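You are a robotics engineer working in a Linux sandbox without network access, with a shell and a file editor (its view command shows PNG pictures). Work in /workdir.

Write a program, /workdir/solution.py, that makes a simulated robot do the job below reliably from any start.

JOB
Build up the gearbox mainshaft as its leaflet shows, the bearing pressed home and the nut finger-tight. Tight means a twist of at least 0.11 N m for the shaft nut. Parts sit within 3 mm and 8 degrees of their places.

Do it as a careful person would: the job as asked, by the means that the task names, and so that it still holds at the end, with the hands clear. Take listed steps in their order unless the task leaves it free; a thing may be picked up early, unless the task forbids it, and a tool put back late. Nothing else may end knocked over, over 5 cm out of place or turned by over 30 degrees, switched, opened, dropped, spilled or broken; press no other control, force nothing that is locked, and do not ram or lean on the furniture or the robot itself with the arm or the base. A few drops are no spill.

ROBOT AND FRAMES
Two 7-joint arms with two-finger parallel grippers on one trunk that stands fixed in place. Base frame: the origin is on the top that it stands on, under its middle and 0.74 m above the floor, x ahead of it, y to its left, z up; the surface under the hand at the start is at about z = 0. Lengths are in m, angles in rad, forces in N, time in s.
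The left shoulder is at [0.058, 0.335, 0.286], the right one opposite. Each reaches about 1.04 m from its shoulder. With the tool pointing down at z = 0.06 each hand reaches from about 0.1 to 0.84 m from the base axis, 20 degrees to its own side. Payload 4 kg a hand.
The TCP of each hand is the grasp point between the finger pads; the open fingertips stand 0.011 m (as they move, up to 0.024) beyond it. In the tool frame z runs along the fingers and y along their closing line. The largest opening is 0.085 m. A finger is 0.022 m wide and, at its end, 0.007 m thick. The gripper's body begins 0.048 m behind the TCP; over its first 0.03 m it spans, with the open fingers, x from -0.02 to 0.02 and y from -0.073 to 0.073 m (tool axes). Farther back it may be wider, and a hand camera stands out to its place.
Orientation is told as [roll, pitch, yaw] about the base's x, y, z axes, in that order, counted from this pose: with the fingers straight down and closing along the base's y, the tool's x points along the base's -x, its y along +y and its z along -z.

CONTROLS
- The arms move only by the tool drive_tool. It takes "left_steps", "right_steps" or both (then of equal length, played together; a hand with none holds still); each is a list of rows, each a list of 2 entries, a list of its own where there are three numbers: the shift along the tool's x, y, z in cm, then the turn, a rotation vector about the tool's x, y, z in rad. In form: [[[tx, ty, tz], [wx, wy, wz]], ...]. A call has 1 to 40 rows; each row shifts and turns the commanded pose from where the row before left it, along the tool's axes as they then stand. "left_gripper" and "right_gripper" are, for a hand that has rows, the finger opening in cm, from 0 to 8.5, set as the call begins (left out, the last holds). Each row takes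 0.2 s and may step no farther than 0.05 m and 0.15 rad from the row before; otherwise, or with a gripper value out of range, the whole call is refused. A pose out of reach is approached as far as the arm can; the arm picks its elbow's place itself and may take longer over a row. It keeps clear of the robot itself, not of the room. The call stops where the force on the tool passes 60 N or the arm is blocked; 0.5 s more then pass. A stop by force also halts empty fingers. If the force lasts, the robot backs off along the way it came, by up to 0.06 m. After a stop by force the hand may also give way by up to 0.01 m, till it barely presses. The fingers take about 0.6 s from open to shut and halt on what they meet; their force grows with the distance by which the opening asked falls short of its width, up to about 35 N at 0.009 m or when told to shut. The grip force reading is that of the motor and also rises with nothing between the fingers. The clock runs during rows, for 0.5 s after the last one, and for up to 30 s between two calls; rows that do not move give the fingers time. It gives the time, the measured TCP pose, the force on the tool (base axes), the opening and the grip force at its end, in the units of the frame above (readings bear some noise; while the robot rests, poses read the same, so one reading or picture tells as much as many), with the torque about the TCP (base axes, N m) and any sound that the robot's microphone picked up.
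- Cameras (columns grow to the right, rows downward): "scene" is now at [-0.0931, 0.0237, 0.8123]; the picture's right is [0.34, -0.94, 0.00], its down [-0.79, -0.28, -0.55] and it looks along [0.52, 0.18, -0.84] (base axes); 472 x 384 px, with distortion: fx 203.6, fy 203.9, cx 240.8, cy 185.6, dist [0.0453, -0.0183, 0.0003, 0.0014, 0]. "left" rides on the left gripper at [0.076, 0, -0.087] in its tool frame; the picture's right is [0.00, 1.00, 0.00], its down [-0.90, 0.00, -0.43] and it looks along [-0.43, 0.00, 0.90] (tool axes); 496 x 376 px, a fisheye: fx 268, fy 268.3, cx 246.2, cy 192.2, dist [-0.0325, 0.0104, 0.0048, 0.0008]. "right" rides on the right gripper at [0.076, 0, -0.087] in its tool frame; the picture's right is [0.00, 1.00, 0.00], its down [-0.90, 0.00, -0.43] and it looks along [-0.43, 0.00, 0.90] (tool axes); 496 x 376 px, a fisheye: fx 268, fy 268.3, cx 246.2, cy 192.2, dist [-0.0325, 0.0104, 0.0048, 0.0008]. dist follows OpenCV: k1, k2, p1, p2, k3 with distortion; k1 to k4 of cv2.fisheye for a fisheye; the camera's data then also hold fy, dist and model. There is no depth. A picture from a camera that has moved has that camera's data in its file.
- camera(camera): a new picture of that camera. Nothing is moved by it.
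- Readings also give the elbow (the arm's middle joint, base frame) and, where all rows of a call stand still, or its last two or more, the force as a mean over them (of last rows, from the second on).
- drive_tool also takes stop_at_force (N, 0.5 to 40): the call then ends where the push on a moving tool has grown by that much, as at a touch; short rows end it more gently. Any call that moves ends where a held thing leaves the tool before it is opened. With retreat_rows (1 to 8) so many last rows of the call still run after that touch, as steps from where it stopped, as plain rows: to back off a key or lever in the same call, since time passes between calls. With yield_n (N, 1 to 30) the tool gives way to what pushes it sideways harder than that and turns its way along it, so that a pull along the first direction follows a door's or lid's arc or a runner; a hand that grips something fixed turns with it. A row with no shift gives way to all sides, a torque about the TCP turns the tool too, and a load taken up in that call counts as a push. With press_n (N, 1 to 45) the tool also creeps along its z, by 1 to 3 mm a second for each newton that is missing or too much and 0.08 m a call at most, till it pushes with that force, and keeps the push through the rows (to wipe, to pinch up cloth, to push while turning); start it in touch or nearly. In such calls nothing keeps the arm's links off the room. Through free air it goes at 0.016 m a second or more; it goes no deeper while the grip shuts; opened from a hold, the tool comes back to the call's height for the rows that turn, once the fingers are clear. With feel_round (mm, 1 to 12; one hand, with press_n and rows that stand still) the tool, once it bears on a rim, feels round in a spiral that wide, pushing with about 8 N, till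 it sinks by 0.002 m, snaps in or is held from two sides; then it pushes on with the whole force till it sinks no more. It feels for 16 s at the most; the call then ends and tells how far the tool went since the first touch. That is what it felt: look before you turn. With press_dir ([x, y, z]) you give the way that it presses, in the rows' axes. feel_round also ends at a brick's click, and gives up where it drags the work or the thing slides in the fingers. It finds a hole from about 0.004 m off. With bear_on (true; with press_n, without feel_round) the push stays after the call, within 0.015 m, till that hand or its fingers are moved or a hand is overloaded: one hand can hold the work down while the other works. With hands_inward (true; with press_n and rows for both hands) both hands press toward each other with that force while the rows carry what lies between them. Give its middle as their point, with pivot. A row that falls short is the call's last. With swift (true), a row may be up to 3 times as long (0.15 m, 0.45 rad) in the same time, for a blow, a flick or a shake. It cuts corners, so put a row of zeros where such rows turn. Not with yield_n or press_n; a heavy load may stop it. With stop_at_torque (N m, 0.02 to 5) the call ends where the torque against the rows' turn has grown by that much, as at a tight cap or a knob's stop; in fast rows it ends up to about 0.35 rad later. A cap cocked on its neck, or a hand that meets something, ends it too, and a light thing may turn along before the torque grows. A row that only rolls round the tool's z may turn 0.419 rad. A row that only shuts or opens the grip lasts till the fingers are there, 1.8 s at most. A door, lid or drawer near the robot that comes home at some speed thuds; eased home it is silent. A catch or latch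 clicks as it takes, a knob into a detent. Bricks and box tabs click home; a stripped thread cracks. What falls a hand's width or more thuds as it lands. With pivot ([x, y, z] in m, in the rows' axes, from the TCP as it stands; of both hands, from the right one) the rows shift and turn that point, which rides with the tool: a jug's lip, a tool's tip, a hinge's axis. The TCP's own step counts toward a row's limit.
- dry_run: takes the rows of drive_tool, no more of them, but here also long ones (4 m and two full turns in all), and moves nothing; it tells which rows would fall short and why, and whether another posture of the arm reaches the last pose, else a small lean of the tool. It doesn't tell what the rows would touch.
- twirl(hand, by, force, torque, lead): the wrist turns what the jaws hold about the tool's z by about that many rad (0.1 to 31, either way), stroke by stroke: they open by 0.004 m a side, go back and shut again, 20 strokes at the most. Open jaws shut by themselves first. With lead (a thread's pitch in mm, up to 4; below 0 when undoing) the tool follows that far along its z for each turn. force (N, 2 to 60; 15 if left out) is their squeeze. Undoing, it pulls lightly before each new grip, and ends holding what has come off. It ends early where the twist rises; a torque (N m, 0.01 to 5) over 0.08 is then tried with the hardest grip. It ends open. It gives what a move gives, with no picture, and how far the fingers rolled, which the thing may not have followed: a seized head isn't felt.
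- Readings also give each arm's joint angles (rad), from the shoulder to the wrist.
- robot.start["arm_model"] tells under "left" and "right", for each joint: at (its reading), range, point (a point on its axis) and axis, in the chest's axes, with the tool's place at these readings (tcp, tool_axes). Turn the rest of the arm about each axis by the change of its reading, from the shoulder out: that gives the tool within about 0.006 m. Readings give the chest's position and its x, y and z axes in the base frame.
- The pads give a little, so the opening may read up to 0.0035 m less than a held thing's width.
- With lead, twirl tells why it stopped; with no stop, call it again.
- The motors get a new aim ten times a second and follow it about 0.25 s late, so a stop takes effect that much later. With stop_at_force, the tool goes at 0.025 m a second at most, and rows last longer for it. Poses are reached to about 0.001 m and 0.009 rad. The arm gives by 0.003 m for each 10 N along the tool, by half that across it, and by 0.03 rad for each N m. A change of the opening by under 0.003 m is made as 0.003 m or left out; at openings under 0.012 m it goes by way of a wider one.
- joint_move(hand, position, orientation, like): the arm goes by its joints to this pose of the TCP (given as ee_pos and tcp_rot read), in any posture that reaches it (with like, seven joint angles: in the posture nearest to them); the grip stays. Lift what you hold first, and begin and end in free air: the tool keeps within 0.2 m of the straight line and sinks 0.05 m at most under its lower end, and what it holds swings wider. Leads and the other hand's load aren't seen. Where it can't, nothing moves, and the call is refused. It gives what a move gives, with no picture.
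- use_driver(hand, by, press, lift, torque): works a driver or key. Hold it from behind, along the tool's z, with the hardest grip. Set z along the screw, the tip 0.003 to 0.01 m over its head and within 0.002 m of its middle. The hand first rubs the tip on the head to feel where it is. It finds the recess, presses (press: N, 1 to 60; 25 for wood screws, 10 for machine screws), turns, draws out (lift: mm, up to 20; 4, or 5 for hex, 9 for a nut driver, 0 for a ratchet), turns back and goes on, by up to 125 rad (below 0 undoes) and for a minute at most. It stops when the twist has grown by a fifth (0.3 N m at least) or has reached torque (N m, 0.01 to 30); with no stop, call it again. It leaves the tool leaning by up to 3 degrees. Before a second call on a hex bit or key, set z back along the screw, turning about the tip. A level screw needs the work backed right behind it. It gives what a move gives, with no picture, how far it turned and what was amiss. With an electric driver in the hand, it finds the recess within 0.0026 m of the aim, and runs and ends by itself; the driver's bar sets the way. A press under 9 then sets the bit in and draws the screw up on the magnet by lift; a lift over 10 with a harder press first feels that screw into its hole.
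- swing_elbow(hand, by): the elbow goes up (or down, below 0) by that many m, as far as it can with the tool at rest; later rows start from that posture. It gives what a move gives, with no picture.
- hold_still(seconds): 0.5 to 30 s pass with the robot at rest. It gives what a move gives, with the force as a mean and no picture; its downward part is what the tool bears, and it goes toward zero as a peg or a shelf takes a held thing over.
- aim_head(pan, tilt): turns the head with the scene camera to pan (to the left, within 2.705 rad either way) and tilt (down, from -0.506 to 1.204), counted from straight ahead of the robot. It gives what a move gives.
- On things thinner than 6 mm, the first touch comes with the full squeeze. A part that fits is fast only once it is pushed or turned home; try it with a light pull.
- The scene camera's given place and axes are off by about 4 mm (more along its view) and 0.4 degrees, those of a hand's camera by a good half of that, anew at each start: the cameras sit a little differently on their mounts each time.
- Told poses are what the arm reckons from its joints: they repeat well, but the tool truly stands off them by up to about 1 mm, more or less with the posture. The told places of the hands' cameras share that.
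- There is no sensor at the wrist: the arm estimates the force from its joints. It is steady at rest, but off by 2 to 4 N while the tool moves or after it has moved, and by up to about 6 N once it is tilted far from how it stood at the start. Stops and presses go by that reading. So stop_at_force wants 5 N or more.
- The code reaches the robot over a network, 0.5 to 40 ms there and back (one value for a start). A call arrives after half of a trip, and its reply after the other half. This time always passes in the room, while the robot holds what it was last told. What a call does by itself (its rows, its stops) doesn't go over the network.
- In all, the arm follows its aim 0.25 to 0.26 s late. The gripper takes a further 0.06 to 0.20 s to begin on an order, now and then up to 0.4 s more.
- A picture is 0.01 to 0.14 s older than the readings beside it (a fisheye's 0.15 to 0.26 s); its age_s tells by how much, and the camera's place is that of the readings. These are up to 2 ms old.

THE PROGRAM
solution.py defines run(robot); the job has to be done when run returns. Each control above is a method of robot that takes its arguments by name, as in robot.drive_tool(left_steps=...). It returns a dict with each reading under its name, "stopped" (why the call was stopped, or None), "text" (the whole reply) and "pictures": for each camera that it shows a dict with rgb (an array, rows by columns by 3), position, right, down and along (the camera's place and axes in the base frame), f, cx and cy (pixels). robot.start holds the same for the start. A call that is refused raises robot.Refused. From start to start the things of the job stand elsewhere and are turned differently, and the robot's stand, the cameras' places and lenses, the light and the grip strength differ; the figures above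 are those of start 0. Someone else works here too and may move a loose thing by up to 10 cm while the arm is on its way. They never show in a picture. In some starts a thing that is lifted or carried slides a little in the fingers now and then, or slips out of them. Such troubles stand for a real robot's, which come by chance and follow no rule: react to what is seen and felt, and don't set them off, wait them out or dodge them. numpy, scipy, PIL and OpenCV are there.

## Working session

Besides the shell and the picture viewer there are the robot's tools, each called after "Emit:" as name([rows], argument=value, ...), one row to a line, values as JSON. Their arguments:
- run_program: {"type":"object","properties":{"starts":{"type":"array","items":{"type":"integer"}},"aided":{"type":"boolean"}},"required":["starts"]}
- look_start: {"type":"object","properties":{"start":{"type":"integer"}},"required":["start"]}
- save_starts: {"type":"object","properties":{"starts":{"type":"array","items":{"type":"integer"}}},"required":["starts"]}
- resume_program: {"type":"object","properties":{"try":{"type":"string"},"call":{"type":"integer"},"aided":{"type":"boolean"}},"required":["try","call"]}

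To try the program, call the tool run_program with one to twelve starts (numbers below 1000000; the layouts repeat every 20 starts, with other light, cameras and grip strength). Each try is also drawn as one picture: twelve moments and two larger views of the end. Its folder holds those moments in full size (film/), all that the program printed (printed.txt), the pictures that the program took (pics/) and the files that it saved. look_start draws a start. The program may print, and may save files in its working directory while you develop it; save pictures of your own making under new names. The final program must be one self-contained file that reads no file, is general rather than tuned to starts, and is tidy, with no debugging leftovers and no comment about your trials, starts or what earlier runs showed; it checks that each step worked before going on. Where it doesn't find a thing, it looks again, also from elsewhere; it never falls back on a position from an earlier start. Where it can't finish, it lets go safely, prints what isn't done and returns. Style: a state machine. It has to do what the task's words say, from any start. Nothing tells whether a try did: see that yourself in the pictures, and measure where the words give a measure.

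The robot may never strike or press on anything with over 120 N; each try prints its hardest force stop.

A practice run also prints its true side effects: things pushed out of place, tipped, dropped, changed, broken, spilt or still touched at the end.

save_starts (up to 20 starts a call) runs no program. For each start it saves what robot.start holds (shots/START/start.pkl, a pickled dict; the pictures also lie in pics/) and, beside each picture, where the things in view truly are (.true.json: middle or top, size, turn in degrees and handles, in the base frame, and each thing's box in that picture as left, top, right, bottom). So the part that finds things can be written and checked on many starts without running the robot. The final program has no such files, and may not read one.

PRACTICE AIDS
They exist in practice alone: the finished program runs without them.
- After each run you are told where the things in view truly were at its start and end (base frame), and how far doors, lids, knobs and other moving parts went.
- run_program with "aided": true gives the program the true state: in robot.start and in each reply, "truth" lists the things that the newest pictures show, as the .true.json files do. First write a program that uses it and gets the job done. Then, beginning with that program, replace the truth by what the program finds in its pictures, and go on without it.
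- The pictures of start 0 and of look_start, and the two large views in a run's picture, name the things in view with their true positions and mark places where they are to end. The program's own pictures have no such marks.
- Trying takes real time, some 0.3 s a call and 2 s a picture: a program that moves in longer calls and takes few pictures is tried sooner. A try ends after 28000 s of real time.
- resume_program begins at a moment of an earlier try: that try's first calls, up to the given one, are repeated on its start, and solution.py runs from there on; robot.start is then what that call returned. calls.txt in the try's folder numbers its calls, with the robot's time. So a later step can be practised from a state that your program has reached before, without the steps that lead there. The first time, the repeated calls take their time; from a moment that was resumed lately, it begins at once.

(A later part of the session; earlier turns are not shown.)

Emit:
run_program(starts=[261,270,278,269,264,275,266], aided=false)

```text
start 261: the program ran to its end; ended at 1264 s after 690 calls; force stops 0; side effects: none; picture: runs/041_start261/film.png
truly, at the start (base frame, m): thrust collar middle [0.36, 0.485, 0.022], turned -90.0 degrees; bronze bush middle [0.149, 0.363, 0.02], turned 39.0 degrees; large golden gear middle [0.25, 0.41, 0.019], turned -117.0 degrees; thrust collar middle [0.36, 0.423, 0.022], turned -90.0 degrees; double sliding gear middle [0.094, 0.43, 0.02], turned -2.0 degrees; thrust collar middle [0.308, 0.122, 0.015], turned -119.0 degrees; bronze bush middle [0.126, 0.183, 0.02], turned 77.0 degrees; black gear middle [0.159, 0.073, 0.019], turned 131.0 degrees; small splined gear middle [0.279, 0.057, 0.019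], turned 155.0 degrees; thrust collar middle [0.36, 0.015, 0.022], turned -90.0 degrees; seal sleeve middle [0.336, 0.34, 0.017], turned 161.0 degrees; ball bearing middle [0.145, 0.292, 0.018], turned -167.0 degrees; shaft nut middle [0.533, 0.027, 0.006], turned -117.0 degrees; spark plug middle [0.387, 0.592, 0.048], turned -90.0 degrees; dowel pin middle [0.387, 0.63, 0.021], turned -90.0 degrees; dowel pin middle [0.387, 0.668, 0.021], turned -90.0 degrees
truly, at the end (base frame, m): thrust collar middle [0.265, 0.25, 0.082], turned -75.0 degrees; large golden gear middle [0.266, 0.249, 0.071], turned 105.0 degrees; double sliding gear middle [0.265, 0.25, 0.102], turned -150.0 degrees; thrust collar middle [0.265, 0.25, 0.157], turned 9.0 degrees; black gear middle [0.265, 0.249, 0.132], turned -164.0 degrees; small splined gear middle [0.265, 0.25, 0.147], turned 29.0 degrees; seal sleeve middle [0.265, 0.25, 0.178], turned 176.0 degrees; ball bearing middle [0.265, 0.25, 0.167], turned 75.0 degrees; shaft nut middle [0.265, 0.25, 0.188], turned -60.0 degrees; starter motor leaflet middle [0.559, -0.335, 0.133], turned -90.0 degrees; starter case middle [0.255, -0.335, 0.071], turned -90.0 degrees; new armature middle [0.34, -0.176, 0.06], turned -90.0 degrees; cam carrier middle [0.255, 0.69, 0.009], turned -90.0 degrees; cylinder head leaflet middle [0.558, 0.83, 0.133], turned -90.0 degrees; blue inlet camshaft middle [0.352, 1.035, 0.034], turned -90.0 degrees; dowel pin middle [0.387, 0.668, 0.021], turned -90.0 degrees
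large golden gear: slipped out of the fingers
small splined gear: slipped out of the fingers
ball bearing: slipped out of the fingers
ball bearing: slipped out of the fingers
The mainshaft is built up.

start 270: the program ran to its end; ended at 1006 s after 565 calls; force stops 0; side effects: none; picture: runs/041_start270/film.png
truly, at the start (base frame, m): thrust collar middle [0.46, 0.485, 0.022], turned -90.0 degrees; bronze bush middle [0.297, 0.341, 0.02], turned -78.0 degrees; large golden gear middle [0.346, 0.404, 0.019], turned -6.0 degrees; thrust collar middle [0.418, 0.423, 0.015], turned -89.0 degrees; double sliding gear middle [0.518, 0.446, 0.02], turned -96.0 degrees; thrust collar middle [0.375, 0.055, 0.015], turned -64.0 degrees; bronze bush middle [0.432, 0.349, 0.02], turned -37.0 degrees; black gear middle [0.521, -0.055, 0.007], turned 5.0 degrees; small splined gear middle [0.527, 0.106, 0.007], turned 10.0 degrees; thrust collar middle [0.46, 0.015, 0.022], turned -90.0 degrees; seal sleeve middle [0.14, 0.316, 0.005], turned 4.0 degrees; ball bearing middle [0.527, 0.284, 0.006], turned -104.0 degrees; shaft nut middle [0.349, 0.113, 0.018], turned -55.0 degrees; burnt armature middle [0.44, -0.104, 0.06], turned -90.0 degrees; spark plug middle [0.487, 0.592, 0.048], turned -90.0 degrees; dowel pin middle [0.487, 0.63, 0.021], turned -90.0 degrees
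truly, at the end (base frame, m): large golden gear middle [0.365, 0.252, 0.071], turned -12.0 degrees; thrust collar middle [0.365, 0.25, 0.082], turned -169.0 degrees; double sliding gear middle [0.365, 0.251, 0.102], turned 146.0 degrees; black gear middle [0.366, 0.251, 0.132], turned -48.0 degrees; small splined gear middle [0.365, 0.251, 0.147], turned 87.0 degrees; thrust collar middle [0.365, 0.251, 0.157], turned 26.0 degrees; seal sleeve middle [0.365, 0.251, 0.178], turned -155.0 degrees; ball bearing middle [0.365, 0.251, 0.167], turned -18.0 degrees; shaft nut middle [0.365, 0.251, 0.188], turned -63.0 degrees; starter case middle [0.355, -0.335, 0.071], turned -90.0 degrees; new armature middle [0.44, -0.176, 0.06], turned -90.0 degrees; starter motor leaflet middle [0.659, -0.335, 0.133], turned -90.0 degrees; cam carrier middle [0.355, 0.69, 0.009], turned -90.0 degrees; burnt armature middle [0.44, -0.104, 0.06], turned -90.0 degrees; brush plate middle [0.295, -0.205, 0.006], turned -90.0 degrees; blue inlet camshaft middle [0.452, 1.035, 0.034], turned -90.0 degrees
seal sleeve: the grip is not as wide as the part
seal sleeve: has been moved
The mainshaft is built up.

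start 278: the program ran to its end; ended at 875 s after 480 calls; force stops 0; side effects: none; picture: runs/041_start278/film.png
truly, at the start (base frame, m): thrust collar middle [0.371, 0.222, 0.015], turned -75.0 degrees; bronze bush middle [0.415, 0.149, 0.02], turned -87.0 degrees; large golden gear middle [0.334, -0.137, 0.019], turned -49.0 degrees; thrust collar middle [0.35, 0.126, 0.015], turned -77.0 degrees; double sliding gear middle [0.191, -0.134, 0.02], turned -136.0 degrees; thrust collar middle [0.427, -0.107, 0.015], turned -119.0 degrees; bronze bush middle [0.262, -0.067, 0.02], turned 15.0 degrees; black gear middle [0.343, -0.252, 0.019], turned -172.0 degrees; small splined gear middle [0.278, 0.107, 0.019], turned 17.0 degrees; thrust collar middle [0.409, -0.194, 0.015], turned -82.0 degrees; seal sleeve middle [0.627, -0.192, 0.005], turned 5.0 degrees; ball bearing middle [0.354, 0.336, 0.014], turned -102.0 degrees; shaft nut middle [0.274, 0.032, 0.018], turned -89.0 degrees; burnt armature middle [0.44, -0.354, 0.06], turned -90.0 degrees; gearbox mainshaft middle [0.365, 0.0, 0.104], turned -90.0 degrees; spark plug middle [0.487, 0.342, 0.048], turned -90.0 degrees
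truly, at the end (base frame, m): large golden gear middle [0.365, 0.001, 0.071], turned -38.0 degrees; double sliding gear middle [0.365, 0.0, 0.102], turned 149.0 degrees; black gear middle [0.364, 0.001, 0.132], turned -134.0 degrees; small splined gear middle [0.365, 0.0, 0.147], turned 29.0 degrees; seal sleeve middle [0.365, 0.0, 0.178], turned 65.0 degrees; ball bearing middle [0.365, 0.0, 0.167], turned -19.0 degrees; shaft nut middle [0.365, 0.0, 0.188], turned -120.0 degrees; starter case middle [0.355, -0.585, 0.071], turned -90.0 degrees; new armature middle [0.44, -0.426, 0.06], turned -90.0 degrees; brush plate middle [0.295, -0.455, 0.006], turned -90.0 degrees; cam carrier middle [0.355, 0.44, 0.009], turned -90.0 degrees; blue inlet camshaft middle [0.452, 0.785, 0.034], turned -90.0 degrees; cam carrier middle [0.355, 0.388, 0.009], turned -90.0 degrees; burnt armature middle [0.44, -0.354, 0.06], turned -90.0 degrees; end cover middle [0.295, -0.36, 0.014], turned -90.0 degrees; carrier nut middle [0.24, 0.38, 0.006], turned -90.0 degrees
double sliding gear: something else lies there
The mainshaft is built up.

start 269: the program ran to its end; ended at 990 s after 565 calls; force stops 0; side effects: none; picture: runs/041_start269/film.png
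truly, at the start (base frame, m): thrust collar middle [0.36, 0.485, 0.022], turned -90.0 degrees; bronze bush middle [0.116, 0.142, 0.02], turned 73.0 degrees; large golden gear middle [0.444, 0.519, 0.007], turned -109.0 degrees; thrust collar middle [0.294, 0.344, 0.015], turned -66.0 degrees; double sliding gear middle [0.149, 0.235, 0.029], turned -157.0 degrees; thrust collar middle [0.296, 0.017, 0.015], turned -88.0 degrees; bronze bush middle [0.096, 0.082, 0.008], turned 110.0 degrees; black gear middle [0.283, 0.13, 0.019], turned 133.0 degrees; small splined gear middle [0.19, 0.105, 0.019], turned 165.0 degrees; thrust collar middle [0.362, 0.103, 0.019], turned -92.0 degrees; seal sleeve middle [0.358, 0.293, 0.017], turned -44.0 degrees; ball bearing middle [0.193, 0.443, 0.018], turned 140.0 degrees; shaft nut middle [0.267, 0.438, 0.018], turned -35.0 degrees; spark plug middle [0.387, 0.592, 0.048], turned -90.0 degrees; burnt armature middle [0.34, -0.104, 0.06], turned -90.0 degrees; dowel pin middle [0.387, 0.63, 0.021], turned -90.0 degrees
truly, at the end (base frame, m): thrust collar middle [0.265, 0.25, 0.082], turned -65.0 degrees; large golden gear middle [0.264, 0.251, 0.071], turned 38.0 degrees; double sliding gear middle [0.265, 0.25, 0.102], turned -150.0 degrees; black gear middle [0.264, 0.251, 0.132], turned 74.0 degrees; small splined gear middle [0.265, 0.25, 0.147], turned 90.0 degrees; thrust collar middle [0.265, 0.25, 0.157], turned -64.0 degrees; seal sleeve middle [0.265, 0.25, 0.178], turned -44.0 degrees; ball bearing middle [0.265, 0.25, 0.167], turned -13.0 degrees; shaft nut middle [0.265, 0.25, 0.188], turned -59.0 degrees; starter motor leaflet middle [0.559, -0.335, 0.133], turned -90.0 degrees; new armature middle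 [0.34, -0.176, 0.06], turned -90.0 degrees; starter case middle [0.255, -0.335, 0.071], turned -90.0 degrees; cylinder head leaflet middle [0.559, 0.83, 0.133], turned -90.0 degrees; cam carrier middle [0.255, 0.69, 0.009], turned -90.0 degrees; blue inlet camshaft middle [0.352, 1.035, 0.034], turned -90.0 degrees; burnt armature middle [0.34, -0.104, 0.06], turned -90.0 degrees
double sliding gear: something else lies there
thrust collar: its pose stays unsure
The mainshaft is built up.

start 264: the program ran to its end; ended at 1053 s after 609 calls; force stops 0; side effects: none; picture: runs/041_start264/film.png
truly, at the start (base frame, m): thrust collar middle [0.264, 0.404, 0.015], turned -126.0 degrees; bronze bush middle [0.418, 0.401, 0.008], turned 45.0 degrees; large golden gear middle [0.187, 0.505, 0.019], turned 165.0 degrees; thrust collar middle [0.263, 0.469, 0.015], turned -80.0 degrees; double sliding gear middle [0.381, 0.329, 0.029], turned -134.0 degrees; thrust collar middle [0.36, 0.127, 0.022], turned -90.0 degrees; bronze bush middle [0.2, 0.412, 0.02], turned 32.0 degrees; black gear middle [0.283, 0.156, 0.019], turned -10.0 degrees; small splined gear middle [0.175, 0.102, 0.019], turned 3.0 degrees; thrust collar middle [0.36, 0.065, 0.022], turned -90.0 degrees; seal sleeve middle [0.345, 0.216, 0.017], turned 52.0 degrees; ball bearing middle [0.107, 0.417, 0.014], turned 163.0 degrees; shaft nut middle [0.191, 0.199, 0.018], turned -162.0 degrees; burnt armature middle [0.34, -0.054, 0.06], turned -90.0 degrees; new armature middle [0.34, -0.126, 0.06], turned -90.0 degrees; spark plug middle [0.387, 0.642, 0.048], turned -90.0 degrees
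truly, at the end (base frame, m): thrust collar middle [0.265, 0.3, 0.082], turned -135.0 degrees; large golden gear middle [0.264, 0.3, 0.071], turned 165.0 degrees; double sliding gear middle [0.265, 0.3, 0.102], turned -30.0 degrees; black gear middle [0.264, 0.299, 0.132], turned -88.0 degrees; small splined gear middle [0.265, 0.3, 0.147], turned 31.0 degrees; thrust collar middle [0.265, 0.3, 0.157], turned -150.0 degrees; seal sleeve middle [0.265, 0.3, 0.178], turned 108.0 degrees; ball bearing middle [0.265, 0.3, 0.167], turned 147.0 degrees; shaft nut middle [0.265, 0.3, 0.188], turned 120.0 degrees; starter motor leaflet middle [0.559, -0.285, 0.133], turned -90.0 degrees; new armature middle [0.34, -0.126, 0.06], turned -90.0 degrees; starter case middle [0.255, -0.285, 0.071], turned -90.0 degrees; cam carrier middle [0.255, 0.74, 0.009], turned -90.0 degrees; burnt armature middle [0.34, -0.054, 0.06], turned -90.0 degrees; cam carrier middle [0.255, 0.688, 0.009], turned -90.0 degrees; cylinder head leaflet middle [0.558, 0.88, 0.133], turned -90.0 degrees
shaft nut: the grip is not as wide as the part
shaft nut: has been moved
The mainshaft is built up.

start 275: the program ran to its end; ended at 955 s after 531 calls; force stops 0; side effects: none; picture: runs/041_start275/film.png
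truly, at the start (base frame, m): thrust collar middle [0.356, 0.608, 0.015], turned -94.0 degrees; bronze bush middle [0.15, 0.604, 0.008], turned -135.0 degrees; large golden gear middle [0.197, 0.708, 0.007], turned 23.0 degrees; thrust collar middle [0.371, 0.553, 0.015], turned -56.0 degrees; double sliding gear middle [0.146, 0.454, 0.022], turned 71.0 degrees; thrust collar middle [0.359, 0.251, 0.015], turned -99.0 degrees; bronze bush middle [0.35, 0.306, 0.02], turned -120.0 degrees; black gear middle [0.421, 0.417, 0.019], turned -31.0 degrees; small splined gear middle [0.465, 0.135, 0.007], turned 26.0 degrees; thrust collar middle [0.356, 0.187, 0.015], turned -84.0 degrees; seal sleeve middle [0.479, 0.238, 0.005], turned 94.0 degrees; ball bearing middle [0.295, 0.571, 0.018], turned 81.0 degrees; shaft nut middle [0.266, 0.313, 0.018], turned 44.0 degrees; burnt armature middle [0.39, 0.046, 0.06], turned -90.0 degrees; new armature middle [0.39, -0.026, 0.06], turned -90.0 degrees; armature stand middle [0.39, 0.01, 0.015], turned -90.0 degrees
truly, at the end (base frame, m): large golden gear middle [0.316, 0.401, 0.071], turned -24.0 degrees; double sliding gear middle [0.315, 0.4, 0.102], turned -30.0 degrees; black gear middle [0.316, 0.4, 0.132], turned 88.0 degrees; small splined gear middle [0.315, 0.4, 0.147], turned 30.0 degrees; thrust collar middle [0.316, 0.4, 0.082], turned -77.0 degrees; seal sleeve middle [0.315, 0.4, 0.178], turned -55.0 degrees; ball bearing middle [0.315, 0.4, 0.167], turned 75.0 degrees; shaft nut middle [0.315, 0.4, 0.188], turned 61.0 degrees; new armature middle [0.39, -0.026, 0.06], turned -90.0 degrees; starter case middle [0.305, -0.185, 0.071], turned -90.0 degrees; cam carrier middle [0.305, 0.84, 0.009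], turned -90.0 degrees; burnt armature middle [0.39, 0.046, 0.06], turned -90.0 degrees; cam carrier middle [0.305, 0.788, 0.009], turned -90.0 degrees; carrier nut middle [0.19, 0.78, 0.006], turned -90.0 degrees; carrier nut middle [0.214, 0.747, 0.006], turned -80.0 degrees; starter motor leaflet middle [0.609, -0.185, 0.133], turned -90.0 degrees
double sliding gear: something else lies there
double sliding gear: is not as it was seen
double sliding gear: has been moved
The mainshaft is built up.

start 266: the program ran to its end; ended at 947 s after 516 calls; force stops 0; side effects: none; picture: runs/041_start266/film.png
truly, at the start (base frame, m): thrust collar middle [0.35, 0.409, 0.015], turned -83.0 degrees; bronze bush middle [0.332, 0.508, 0.008], turned 6.0 degrees; large golden gear middle [0.328, 0.338, 0.019], turned 159.0 degrees; thrust collar middle [0.41, 0.373, 0.022], turned -90.0 degrees; double sliding gear middle [0.387, 0.085, 0.029], turned -91.0 degrees; thrust collar middle [0.356, 0.004, 0.015], turned -54.0 degrees; bronze bush middle [0.469, 0.06, 0.008], turned -156.0 degrees; black gear middle [0.149, 0.153, 0.015], turned 153.0 degrees; small splined gear middle [0.151, 0.022, 0.014], turned 30.0 degrees; thrust collar middle [0.41, -0.035, 0.022], turned -90.0 degrees; seal sleeve middle [0.475, 0.347, 0.005], turned -50.0 degrees; ball bearing middle [0.189, 0.289, 0.018], turned -149.0 degrees; shaft nut middle [0.252, 0.022, 0.018], turned -83.0 degrees; spark plug middle [0.437, 0.542, 0.048], turned -90.0 degrees; burnt armature middle [0.39, -0.154, 0.06], turned -90.0 degrees; gearbox mainshaft middle [0.315, 0.2, 0.104], turned -90.0 degrees
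truly, at the end (base frame, m): large golden gear middle [0.314, 0.2, 0.071], turned 161.0 degrees; double sliding gear middle [0.315, 0.2, 0.102], turned -29.0 degrees; thrust collar middle [0.315, 0.2, 0.082], turned -46.0 degrees; black gear middle [0.315, 0.199, 0.132], turned -106.0 degrees; small splined gear middle [0.315, 0.2, 0.147], turned 151.0 degrees; thrust collar middle [0.315, 0.2, 0.157], turned -135.0 degrees; seal sleeve middle [0.315, 0.201, 0.178], turned -59.0 degrees; ball bearing middle [0.315, 0.2, 0.167], turned -134.0 degrees; shaft nut middle [0.315, 0.2, 0.188], turned -59.0 degrees; starter case middle [0.305, -0.385, 0.071], turned -90.0 degrees; starter motor leaflet middle [0.609, -0.385, 0.133], turned -90.0 degrees; new armature middle [0.39, -0.226, 0.06], turned -90.0 degrees; cam carrier middle [0.305, 0.64, 0.009], turned -90.0 degrees; blue inlet camshaft middle [0.402, 0.985, 0.034], turned -90.0 degrees; burnt armature middle [0.39, -0.154, 0.06], turned -90.0 degrees; cam carrier middle [0.305, 0.588, 0.009], turned -90.0 degrees
seal sleeve: slipped out of the fingers
The mainshaft is built up.
```

```bash
cd /workdir; cp solution.py dev/good_041.py
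```

```text
(no output)
```

View /workdir/runs/041_start261/film.png

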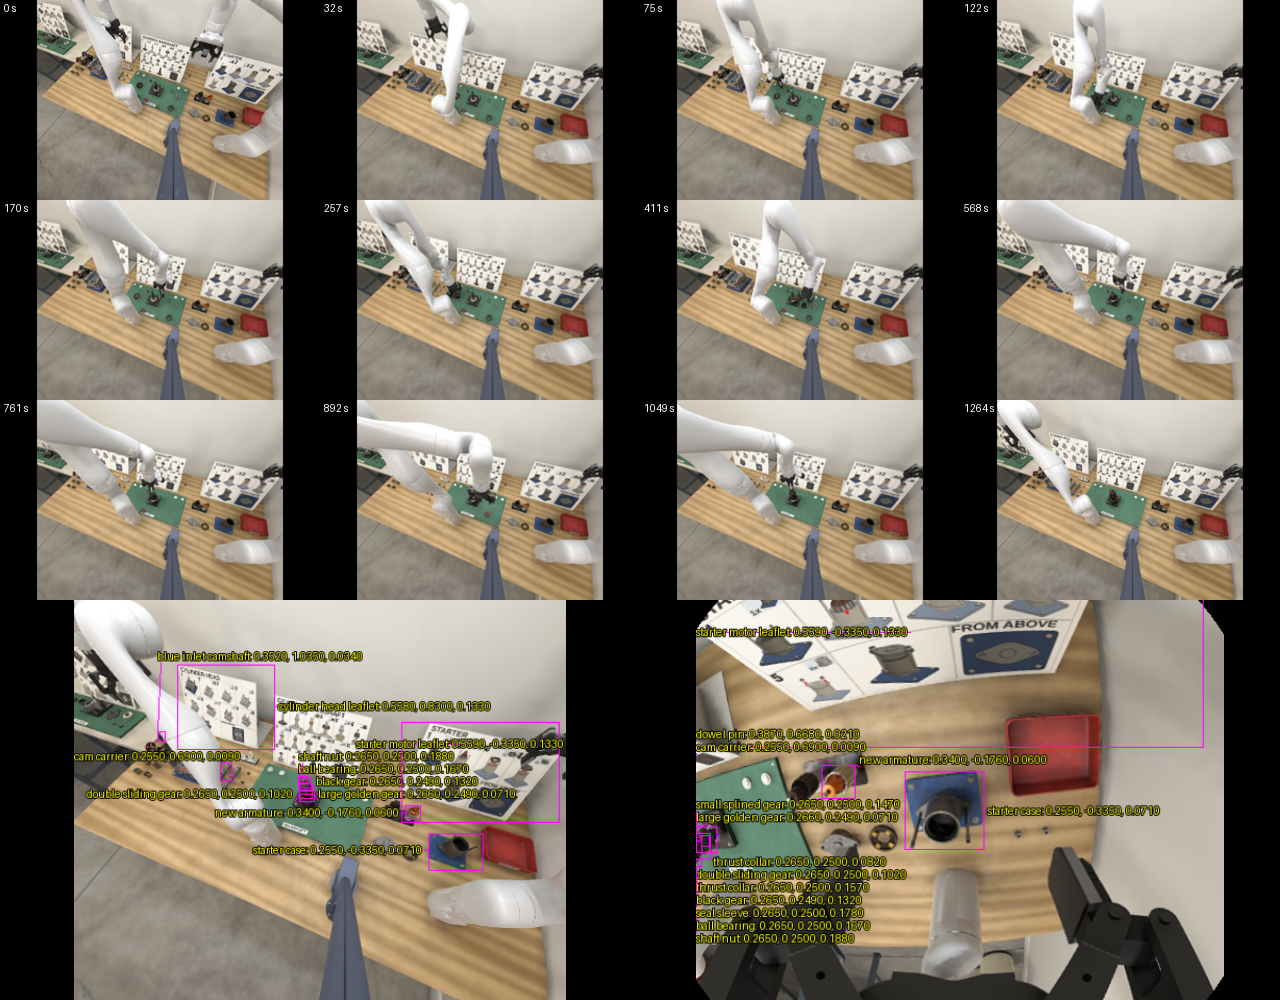

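Emit:
run_program(starts=[260,262,263,265,267,268,271], aided=false)

```text
start 260: the program ran to its end; ended at 983 s after 544 calls; force stops 0; side effects: none; picture: runs/042_start260/film.png
truly, at the start (base frame, m): thrust collar middle [0.46, 0.485, 0.022], turned -90.0 degrees; bronze bush middle [0.522, 0.426, 0.008], turned 58.0 degrees; large golden gear middle [0.368, 0.401, 0.019], turned -160.0 degrees; thrust collar middle [0.378, 0.475, 0.015], turned -94.0 degrees; double sliding gear middle [0.245, 0.312, 0.029], turned 92.0 degrees; thrust collar middle [0.445, 0.163, 0.015], turned -79.0 degrees; bronze bush middle [0.377, -0.068, 0.008], turned 41.0 degrees; black gear middle [0.381, 0.065, 0.019], turned -11.0 degrees; small splined gear middle [0.454, 0.229, 0.019], turned -95.0 degrees; thrust collar middle [0.459, 0.014, 0.022], turned -94.0 degrees; seal sleeve middle [0.217, 0.224, 0.017], turned 89.0 degrees; ball bearing middle [0.25, 0.151, 0.018], turned -57.0 degrees; shaft nut middle [0.274, 0.221, 0.018], turned 153.0 degrees; spark plug middle [0.487, 0.592, 0.048], turned -90.0 degrees; burnt armature middle [0.44, -0.104, 0.06], turned -90.0 degrees; carrier nut middle [0.41, 0.58, 0.006], turned -90.0 degrees
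truly, at the end (base frame, m): large golden gear middle [0.364, 0.251, 0.071], turned -167.0 degrees; thrust collar middle [0.363, 0.253, 0.082], turned -102.0 degrees; double sliding gear middle [0.363, 0.252, 0.102], turned 144.0 degrees; black gear middle [0.364, 0.252, 0.132], turned -13.0 degrees; small splined gear middle [0.364, 0.252, 0.147], turned -93.0 degrees; thrust collar middle [0.363, 0.252, 0.157], turned -109.0 degrees; seal sleeve middle [0.364, 0.252, 0.178], turned -45.0 degrees; ball bearing middle [0.363, 0.252, 0.167], turned -177.0 degrees; shaft nut middle [0.363, 0.252, 0.188], turned 0.0 degrees; starter case middle [0.355, -0.335, 0.071], turned -90.0 degrees; new armature middle [0.44, -0.176, 0.06], turned -90.0 degrees; starter motor leaflet middle [0.659, -0.335, 0.133], turned -90.0 degrees; burnt armature middle [0.44, -0.104, 0.06], turned -90.0 degrees; cam carrier middle [0.355, 0.69, 0.009], turned -90.0 degrees; brush plate middle [0.295, -0.205, 0.006], turned -90.0 degrees; blue inlet camshaft middle [0.452, 1.035, 0.034], turned -90.0 degrees
small splined gear: slipped out of the fingers
seal sleeve: something else lies there
The mainshaft is built up.

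start 262: the program ran to its end; ended at 1029 s after 573 calls; force stops 0; side effects: none; picture: runs/042_start262/film.png
truly, at the start (base frame, m): thrust collar middle [0.385, 0.229, 0.015], turned -98.0 degrees; bronze bush middle [0.511, -0.203, 0.008], turned -94.0 degrees; large golden gear middle [0.354, 0.137, 0.019], turned -69.0 degrees; thrust collar middle [0.46, 0.173, 0.022], turned -90.0 degrees; double sliding gear middle [0.287, -0.192, 0.029], turned 77.0 degrees; thrust collar middle [0.361, -0.222, 0.015], turned -69.0 degrees; bronze bush middle [0.47, -0.07, 0.02], turned 97.0 degrees; black gear middle [0.384, -0.125, 0.019], turned -128.0 degrees; small splined gear middle [0.52, 0.115, 0.007], turned -9.0 degrees; thrust collar middle [0.46, -0.235, 0.022], turned -90.0 degrees; seal sleeve middle [0.268, 0.149, 0.017], turned -53.0 degrees; ball bearing middle [0.11, 0.052, 0.006], turned 126.0 degrees; shaft nut middle [0.484, 0.046, 0.018], turned -50.0 degrees; spark plug middle [0.487, 0.342, 0.048], turned -90.0 degrees; dowel pin middle [0.487, 0.38, 0.021], turned -90.0 degrees; gearbox mainshaft middle [0.365, 0.0, 0.104], turned -90.0 degrees
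truly, at the end (base frame, m): large golden gear middle [0.365, -0.001, 0.071], turned -64.0 degrees; double sliding gear middle [0.365, 0.0, 0.102], turned -150.0 degrees; black gear middle [0.364, 0.001, 0.132], turned -134.0 degrees; small splined gear middle [0.365, 0.0, 0.147], turned 152.0 degrees; thrust collar middle [0.365, 0.0, 0.157], turned -91.0 degrees; ball bearing middle [0.365, 0.0, 0.167], turned 110.0 degrees; shaft nut middle [0.365, 0.0, 0.188], turned -180.0 degrees; starter case middle [0.355, -0.585, 0.071], turned -90.0 degrees; new armature middle [0.44, -0.426, 0.06], turned -90.0 degrees; brush plate middle [0.295, -0.455, 0.006], turned -90.0 degrees; cam carrier middle [0.355, 0.44, 0.009], turned -90.0 degrees; cam carrier middle [0.355, 0.388, 0.009], turned -90.0 degrees; carrier nut middle [0.24, 0.38, 0.006], turned -90.0 degrees; blue inlet camshaft middle [0.452, 0.785, 0.034], turned -90.0 degrees; burnt armature middle [0.44, -0.354, 0.06], turned -90.0 degrees; end cover middle [0.295, -0.36, 0.014], turned -90.0 degrees
thrust collar: slipped out of the fingers
bronze bush: slipped out of the fingers
The mainshaft is built up.

start 263: the program ran to its end; ended at 1347 s after 788 calls; force stops 0; side effects: ms collar on the floor; picture: runs/042_start263/film.png
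truly, at the start (base frame, m): thrust collar middle [0.358, 0.244, 0.015], turned -104.0 degrees; bronze bush middle [0.291, -0.085, 0.02], turned 156.0 degrees; large golden gear middle [0.194, 0.139, 0.019], turned -151.0 degrees; thrust collar middle [0.41, 0.223, 0.022], turned -90.0 degrees; double sliding gear middle [0.278, 0.34, 0.02], turned 5.0 degrees; thrust collar middle [0.358, -0.163, 0.015], turned -93.0 degrees; bronze bush middle [0.373, -0.054, 0.02], turned -53.0 degrees; black gear middle [0.143, -0.046, 0.014], turned -88.0 degrees; small splined gear middle [0.293, 0.185, 0.019], turned 47.0 degrees; thrust collar middle [0.41, -0.185, 0.022], turned -90.0 degrees; seal sleeve middle [0.297, -0.163, 0.017], turned -133.0 degrees; ball bearing middle [0.217, 0.261, 0.018], turned -148.0 degrees; shaft nut middle [0.313, -0.294, 0.006], turned 170.0 degrees; mainshaft leaflet middle [0.571, -0.001, 0.133], turned -90.0 degrees; burnt armature middle [0.39, -0.304, 0.06], turned -90.0 degrees; spark plug middle [0.437, 0.392, 0.048], turned -90.0 degrees
truly, at the end (base frame, m): thrust collar middle [0.315, 0.05, 0.082], turned 135.0 degrees; large golden gear middle [0.314, 0.05, 0.071], turned 152.0 degrees; double sliding gear middle [0.315, 0.05, 0.102], turned 30.0 degrees; thrust collar middle [0.315, 0.05, 0.061], turned 113.0 degrees; black gear middle [0.315, 0.05, 0.132], turned -76.0 degrees; small splined gear middle [0.315, 0.05, 0.147], turned -31.0 degrees; seal sleeve middle [0.224, -0.124, 0.017], turned -131.0 degrees; ball bearing middle [0.217, 0.261, 0.018], turned -148.0 degrees; shaft nut middle [0.313, -0.294, 0.006], turned 170.0 degrees; starter case middle [0.305, -0.535, 0.071], turned -90.0 degrees; new armature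 middle [0.39, -0.376, 0.06], turned -90.0 degrees; cam carrier middle [0.305, 0.49, 0.009], turned -90.0 degrees; brush plate middle [0.245, -0.405, 0.006], turned -90.0 degrees; burnt armature middle [0.39, -0.304, 0.06], turned -90.0 degrees; starter motor leaflet middle [0.609, -0.535, 0.133], turned -90.0 degrees; cam carrier middle [0.305, 0.438, 0.009], turned -90.0 degrees
thrust collar: slipped out of the fingers
thrust collar: slipped out of the fingers
black gear: slipped out of the fingers
small splined gear: slipped out of the fingers
thrust collar: something else lies there
thrust collar: something else lies there
thrust collar: something else lies there
thrust collar: something else lies there
thrust collar: something else lies there
thrust collar: something else lies there
thrust collar: something else lies there
thrust collar: something else lies there
thrust collar: has been moved
thrust collar: something else lies there
thrust collar: something else lies there
thrust collar: something else lies there
thrust collar: something else lies there
thrust collar: has been moved
thrust collar: something else lies there
thrust collar: something else lies there
thrust collar: something else lies there
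thrust collar: has been moved
thrust collar: something else lies there
thrust collar: something else lies there
thrust collar: has been moved
thrust collar: something else lies there
thrust collar: something else lies there
thrust collar: something else lies there
thrust collar: something else lies there
Not done: thrust collar, ball bearing, seal sleeve, shaft nut

start 265: the program ran to its end; ended at 1037 s after 601 calls; force stops 0; side effects: none; picture: runs/042_start265/film.png
truly, at the start (base frame, m): thrust collar middle [0.262, 0.487, 0.015], turned -112.0 degrees; bronze bush middle [0.343, 0.193, 0.02], turned 116.0 degrees; large golden gear middle [0.139, 0.516, 0.019], turned -94.0 degrees; thrust collar middle [0.36, 0.473, 0.022], turned -90.0 degrees; double sliding gear middle [0.31, 0.594, 0.022], turned 3.0 degrees; thrust collar middle [0.36, 0.127, 0.022], turned -90.0 degrees; bronze bush middle [0.156, 0.051, 0.02], turned -14.0 degrees; black gear middle [0.232, 0.123, 0.019], turned 71.0 degrees; small splined gear middle [0.223, 0.411, 0.019], turned 77.0 degrees; thrust collar middle [0.315, 0.067, 0.015], turned -84.0 degrees; seal sleeve middle [0.493, 0.009, 0.005], turned -159.0 degrees; ball bearing middle [0.373, 0.379, 0.018], turned -130.0 degrees; shaft nut middle [0.153, 0.372, 0.018], turned -27.0 degrees; spark plug middle [0.387, 0.642, 0.048], turned -90.0 degrees; dowel pin middle [0.387, 0.68, 0.021], turned -90.0 degrees; burnt armature middle [0.34, -0.054, 0.06], turned -90.0 degrees
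truly, at the end (base frame, m): thrust collar middle [0.265, 0.3, 0.082], turned -109.0 degrees; large golden gear middle [0.264, 0.299, 0.071], turned 145.0 degrees; double sliding gear middle [0.265, 0.3, 0.102], turned 149.0 degrees; thrust collar middle [0.265, 0.3, 0.157], turned -120.0 degrees; black gear middle [0.265, 0.299, 0.132], turned 120.0 degrees; small splined gear middle [0.265, 0.299, 0.147], turned 150.0 degrees; seal sleeve middle [0.265, 0.3, 0.178], turned -74.0 degrees; ball bearing middle [0.265, 0.3, 0.167], turned -115.0 degrees; shaft nut middle [0.265, 0.3, 0.188], turned -59.0 degrees; starter motor leaflet middle [0.559, -0.285, 0.133], turned -90.0 degrees; new armature middle [0.34, -0.126, 0.06], turned -90.0 degrees; starter case middle [0.255, -0.285, 0.071], turned -90.0 degrees; cam carrier middle [0.255, 0.74, 0.009], turned -90.0 degrees; burnt armature middle [0.34, -0.054, 0.06], turned -90.0 degrees; cam carrier middle [0.255, 0.688, 0.009], turned -90.0 degrees; cylinder head leaflet middle [0.559, 0.88, 0.133], turned -90.0 degrees
bronze bush: something else lies there
double sliding gear: slipped out of the fingers
seal sleeve: something else lies there
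seal sleeve: the grip is not as wide as the part
seal sleeve: has been moved
shaft nut: was lost while turning
The mainshaft is built up.

start 267: the program ran to its end; ended at 1068 s after 576 calls; force stops 0; side effects: none; picture: runs/042_start267/film.png
truly, at the start (base frame, m): thrust collar middle [0.341, 0.234, 0.015], turned -116.0 degrees; bronze bush middle [0.147, 0.108, 0.013], turned -91.0 degrees; large golden gear middle [0.14, 0.174, 0.014], turned -129.0 degrees; thrust collar middle [0.308, 0.175, 0.015], turned -69.0 degrees; double sliding gear middle [0.33, -0.082, 0.029], turned -180.0 degrees; thrust collar middle [0.412, -0.068, 0.015], turned -92.0 degrees; bronze bush middle [0.482, -0.218, 0.008], turned 54.0 degrees; black gear middle [0.341, -0.17, 0.019], turned -96.0 degrees; small splined gear middle [0.222, -0.18, 0.019], turned 43.0 degrees; thrust collar middle [0.41, -0.185, 0.022], turned -90.0 degrees; seal sleeve middle [0.228, -0.114, 0.017], turned 118.0 degrees; ball bearing middle [0.21, -0.038, 0.018], turned -7.0 degrees; shaft nut middle [0.328, -0.28, 0.006], turned 80.0 degrees; burnt armature middle [0.39, -0.304, 0.06], turned -90.0 degrees; new armature middle [0.39, -0.376, 0.06], turned -90.0 degrees; gearbox mainshaft middle [0.315, 0.05, 0.104], turned -90.0 degrees
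truly, at the end (base frame, m): large golden gear middle [0.314, 0.049, 0.071], turned -109.0 degrees; double sliding gear middle [0.315, 0.05, 0.102], turned -91.0 degrees; black gear middle [0.315, 0.05, 0.132], turned -90.0 degrees; small splined gear middle [0.315, 0.05, 0.147], turned -31.0 degrees; thrust collar middle [0.315, 0.05, 0.157], turned -90.0 degrees; seal sleeve middle [0.315, 0.051, 0.178], turned 118.0 degrees; ball bearing middle [0.315, 0.05, 0.167], turned 8.0 degrees; shaft nut middle [0.315, 0.05, 0.188], turned -60.0 degrees; starter case middle [0.305, -0.535, 0.071], turned -90.0 degrees; new armature middle [0.39, -0.376, 0.06], turned -90.0 degrees; cam carrier middle [0.305, 0.49, 0.009], turned -90.0 degrees; brush plate middle [0.245, -0.405, 0.006], turned -90.0 degrees; blue inlet camshaft middle [0.402, 0.835, 0.034], turned -90.0 degrees; burnt armature middle [0.39, -0.304, 0.06], turned -90.0 degrees; cam carrier middle [0.305, 0.438, 0.009], turned -90.0 degrees; starter motor leaflet middle [0.609, -0.535, 0.133], turned -90.0 degrees
large golden gear: slipped out of the fingers
bronze bush: something else lies there
bronze bush: slipped out of the fingers
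small splined gear: slipped out of the fingers
The mainshaft is built up.

start 268: the program ran to its end; ended at 902 s after 525 calls; force stops 0; side effects: none; picture: runs/042_start268/film.png
truly, at the start (base frame, m): thrust collar middle [0.268, 0.113, 0.015], turned -130.0 degrees; bronze bush middle [0.116, -0.024, 0.02], turned 49.0 degrees; large golden gear middle [0.08, 0.167, 0.007], turned -108.0 degrees; thrust collar middle [0.313, 0.208, 0.015], turned -58.0 degrees; double sliding gear middle [0.173, 0.182, 0.029], turned 169.0 degrees; thrust collar middle [0.299, -0.218, 0.015], turned -81.0 degrees; bronze bush middle [0.435, 0.131, 0.008], turned 89.0 degrees; black gear middle [0.289, -0.146, 0.019], turned -116.0 degrees; small splined gear middle [0.183, -0.118, 0.019], turned 75.0 degrees; thrust collar middle [0.36, -0.235, 0.022], turned -90.0 degrees; seal sleeve middle [0.388, -0.047, 0.017], turned 156.0 degrees; ball bearing middle [0.273, 0.275, 0.016], turned -174.0 degrees; shaft nut middle [0.192, -0.185, 0.018], turned -100.0 degrees; spark plug middle [0.387, 0.342, 0.048], turned -90.0 degrees; burnt armature middle [0.34, -0.354, 0.06], turned -90.0 degrees; dowel pin middle [0.387, 0.38, 0.021], turned -90.0 degrees
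truly, at the end (base frame, m): large golden gear middle [0.264, 0.0, 0.071], turned -122.0 degrees; double sliding gear middle [0.265, 0.0, 0.102], turned -89.0 degrees; black gear middle [0.265, 0.0, 0.132], turned -121.0 degrees; small splined gear middle [0.265, 0.0, 0.147], turned 91.0 degrees; seal sleeve middle [0.265, 0.0, 0.178], turned 38.0 degrees; ball bearing middle [0.265, 0.0, 0.167], turned -166.0 degrees; shaft nut middle [0.265, 0.0, 0.188], turned -119.0 degrees; starter case middle [0.255, -0.585, 0.071], turned -90.0 degrees; new armature middle [0.34, -0.426, 0.06], turned -90.0 degrees; cylinder head leaflet middle [0.558, 0.58, 0.133], turned -90.0 degrees; cam carrier middle [0.255, 0.44, 0.009], turned -90.0 degrees; starter motor leaflet middle [0.559, -0.585, 0.133], turned -90.0 degrees; brush plate middle [0.195, -0.455, 0.006], turned -90.0 degrees; burnt armature middle [0.34, -0.354, 0.06], turned -90.0 degrees; dowel pin middle [0.387, 0.418, 0.021], turned -90.0 degrees; cam carrier middle [0.255, 0.388, 0.009], turned -90.0 degrees
The mainshaft is built up.

start 271: the program ran to its end; ended at 1005 s after 595 calls; force stops 0; side effects: none; picture: runs/042_start271/film.png
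truly, at the start (base frame, m): thrust collar middle [0.318, 0.472, 0.015], turned -99.0 degrees; bronze bush middle [0.145, 0.19, 0.008], turned 67.0 degrees; large golden gear middle [0.306, 0.559, 0.013], turned -84.0 degrees; thrust collar middle [0.41, 0.423, 0.022], turned -90.0 degrees; double sliding gear middle [0.268, 0.095, 0.029], turned -12.0 degrees; thrust collar middle [0.361, 0.029, 0.015], turned -84.0 degrees; bronze bush middle [0.28, 0.031, 0.02], turned 52.0 degrees; black gear middle [0.411, 0.15, 0.019], turned -103.0 degrees; small splined gear middle [0.211, 0.224, 0.019], turned 71.0 degrees; thrust collar middle [0.41, 0.016, 0.022], turned -88.0 degrees; seal sleeve middle [0.284, 0.366, 0.017], turned 113.0 degrees; ball bearing middle [0.361, 0.365, 0.018], turned 94.0 degrees; shaft nut middle [0.086, 0.247, 0.006], turned -144.0 degrees; burnt armature middle [0.39, -0.104, 0.06], turned -90.0 degrees; spark plug middle [0.437, 0.592, 0.048], turned -90.0 degrees; new armature middle [0.39, -0.176, 0.06], turned -90.0 degrees
truly, at the end (base frame, m): large golden gear middle [0.316, 0.251, 0.071], turned -59.0 degrees; thrust collar middle [0.316, 0.252, 0.082], turned -94.0 degrees; double sliding gear middle [0.316, 0.252, 0.102], turned -34.0 degrees; thrust collar middle [0.316, 0.252, 0.157], turned -113.0 degrees; black gear middle [0.317, 0.251, 0.132], turned 140.0 degrees; small splined gear middle [0.316, 0.252, 0.147], turned 86.0 degrees; seal sleeve middle [0.316, 0.252, 0.178], turned 106.0 degrees; ball bearing middle [0.316, 0.252, 0.167], turned 93.0 degrees; shaft nut middle [0.316, 0.252, 0.188], turned 60.0 degrees; starter motor leaflet middle [0.609, -0.335, 0.133], turned -90.0 degrees; starter case middle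 [0.305, -0.335, 0.071], turned -90.0 degrees; new armature middle [0.39, -0.176, 0.06], turned -90.0 degrees; cam carrier middle [0.305, 0.69, 0.009], turned -90.0 degrees; burnt armature middle [0.39, -0.104, 0.06], turned -90.0 degrees; blue inlet camshaft middle [0.402, 1.035, 0.034], turned -90.0 degrees; cam carrier middle [0.305, 0.638, 0.009], turned -90.0 degrees
bronze bush: slipped out of the fingers
The mainshaft is built up.
```

```bash
cd /workdir/runs/042_start263; ls; ls pics | wc -l; head -c 600 printed.txt; grep -n camera calls.txt | awk '{printf "%s:%s ", $1,$2}' | cut -c1-1800; ls film
```

```text
calls.txt
film
film.png
pics
printed.txt
solution.py
430
thrust collar: slipped out of the fingers
thrust collar: slipped out of the fingers
black gear: slipped out of the fingers
small splined gear: slipped out of the fingers
thrust collar: something else lies there
thrust collar: something else lies there
thrust collar: something else lies there
thrust collar: something else lies there
thrust collar: something else lies there
thrust collar: something else lies there
thrust collar: something else lies there
thrust collar: something else lies there
thrust collar: has been moved
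thrust collar: something else lies there
thrust collar: something else l2:2:1.3 6:6:16.0 8:8:18.8 10:10:21.1 12:12:23.5 14:14:26.0 17:17:34.6 19:19:37.1 21:21:39.8 23:23:42.1 27:27:54.0 30:30:62.0 41:41:77.2 43:43:78.3 52:52:90.0 56:56:100.0 60:60:102.7 71:71:114.5 73:73:115.6 82:82:126.9 86:86:136.4 89:89:140.9 100:100:153.2 102:102:154.3 111:111:165.5 117:117:181.4 121:121:184.0 132:132:197.6 134:134:199.9 136:136:202.5 138:138:204.8 141:141:213.0 143:143:215.4 145:145:218.1 147:147:220.3 152:152:238.4 156:156:240.8 167:167:255.2 169:169:256.3 178:178:267.6 182:182:290.0 186:186:293.5 204:204:318.3 208:208:321.5 219:219:334.3 221:221:335.5 230:230:347.9 235:235:358.0 239:239:360.7 252:252:376.7 254:254:379.0 256:256:381.2 258:258:383.5 261:261:392.3 263:263:394.6 265:265:396.8 267:267:399.0 271:271:412.5 275:275:414.8 286:286:427.4 288:288:428.5 297:297:439.7 301:301:447.7 305:305:451.7 316:316:463.9 318:318:465.0 327:327:476.3 331:331:487.9 334:334:493.1 352:352:517.3 356:356:519.7 373:373:548.1 375:375:550.5 377:377:553.4 379:379:555.6 382:382:563.6 384:384:565.9 386:386:568.9 388:388:571.2 392:392:585.0 396:396:587.1 407:407:599.4 409:409:600.5 418:418:611.6 422:422:620.4 426:426:622.6 441:441:649.8 443:443:651.9 445:445:654.3 447:447:656.6 450:450:665.2 452:452:667.6 454:454:669.9 456:456:672.0 460:460:694.3 464:464:696.5 475:475:710.0 477:477:711.2 486:486:721.9 490:490:728.9 494:494:735.0 496:496:741.7 498:498:744.1 500:500:746.6 502:502:748.9 505:505:757.4 507:507:759.7 509:509:762.4 511:511:764.5 515:515:777.4 521:521:792.5 525:525:797.2 527:527:802.7 529:529:804.8 531:531:806.9 533:533:809.3 536:536:818.5 538:538:820.8 540:540:823.0 542:542:825.3 547:547:840.8 551:551:846.8 555:555:854.9 558:558:865.2 560:560:867.5 562:562:870.5 564:564:872.8 567:567:881.6 569:569:884.0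 571:571:886.9 573:573:889.2 578:578:905.7 580:580:911.9 582:
00_0s.png
01_31s.png
02_90s.png
03_132s.png
04_209s.png
05_300s.png
06_459s.png
07_646s.png
08_814s.png
09_962s.png
10_1194s.png
11_1347s.png
```

View /workdir/runs/042_start263/film.png

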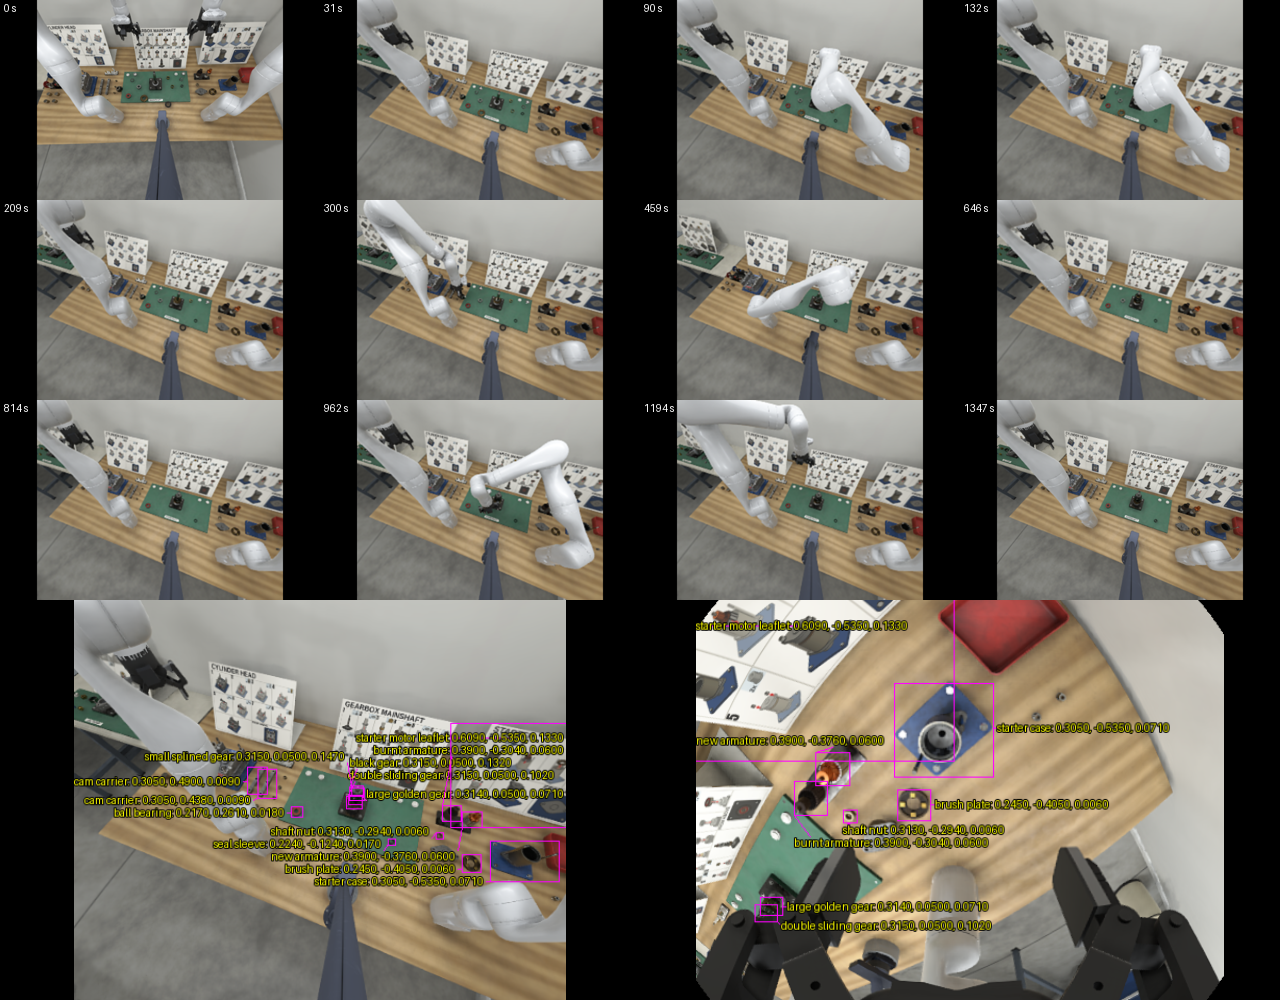

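```bash
cd /workdir/runs/042_start263; sed -n '117,133p;235,253p' calls.txt; ls pics | head -60 | tr '\n' ' '; cat ../../dev/mont.py
```

```text
117 181.4 s camera
118 182.8 s dry_run
119 182.9 s dry_run
120 184.0 s drive_tool
121 184.0 s camera
122 184.5 s dry_run
123 185.6 s drive_tool
124 186.7 s drive_tool
125 188.0 s drive_tool
126 189.1 s drive_tool
127 190.4 s drive_tool
128 191.8 s drive_tool
129 193.1 s drive_tool
130 194.0 s drive_tool
131 197.6 s drive_tool
132 197.6 s camera
133 199.9 s drive_tool
235 358.0 s camera
236 359.3 s dry_run
237 359.3 s dry_run
238 360.6 s drive_tool
239 360.7 s camera
240 361.0 s dry_run
241 361.9 s drive_tool
242 363.0 s drive_tool
243 364.3 s drive_tool
244 365.4 s drive_tool
245 366.7 s drive_tool
246 368.1 s drive_tool
247 369.6 s drive_tool
248 369.6 s dry_run
249 372.3 s drive_tool
250 373.2 s drive_tool
251 376.7 s drive_tool
252 376.7 s camera
253 379.0 s drive_tool
000_left.json 000_left.png 000_right.json 000_right.png 000_scene.json 000_scene.png 002_scene.json 002_scene.png 008_scene.json 008_scene.png 010_left.json 010_left.png 013_left.json 013_left.png 015_left.json 015_left.png 017_left.json 017_left.png 021_right.json 021_right.png 024_right.json 024_right.png 026_right.json 026_right.png 029_right.json 029_right.png 034_right.json 034_right.png 038_right.json 038_right.png 051_right.json 051_right.png 053_right.json 053_right.png 064_right.json 064_right.png 069_right.json 069_right.png 074_right.json 074_right.png 087_right.json 087_right.png 089_right.json 089_right.png 099_right.json 099_right.png 104_right.json 104_right.png 108_right.json 108_right.png 120_right.json 120_right.png 122_right.json 122_right.png 133_right.json 133_right.png 140_left.json 140_left.png 144_left.json 144_left.png import sys,glob
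from PIL import Image, ImageDraw
def mont(fs,out,cols=4,k=1,crop=None):
    ims=[Image.open(f).convert('RGB') for f in fs]
    if crop: ims=[i.crop(crop) for i in ims]
    ims=[i.resize((int(i.width*k),int(i.height*k)),Image.LANCZOS) for i in ims]
    w=max(i.width for i in ims);h=max(i.height for i in ims)
    W=Image.new('RGB',(w*cols,h*((len(ims)+cols-1)//cols)))
    for n,i in enumerate(ims):
        ImageDraw.Draw(i).text((3,3),fs[n].split('/')[-1],fill=(255,255,0))
        W.paste(i,((n%cols)*w,(n//cols)*h))
    W.save(out)
if __name__=='__main__':
    run=sys.argv[1]; a=int(sys.argv[2]); b=int(sys.argv[3]); cols=int(sys.argv[4]); k=float(sys.argv[5])
    crop=tuple(map(int,sys.argv[6].split(','))) if len(sys.argv)>6 else None
    fs=[f for f in sorted(glob.glob(f'runs/{run}*/pics/*.png')) if '/000_' not in f]
    print(len(fs)); mont(fs[a:b],'pics/m.png',cols,k,crop)
```

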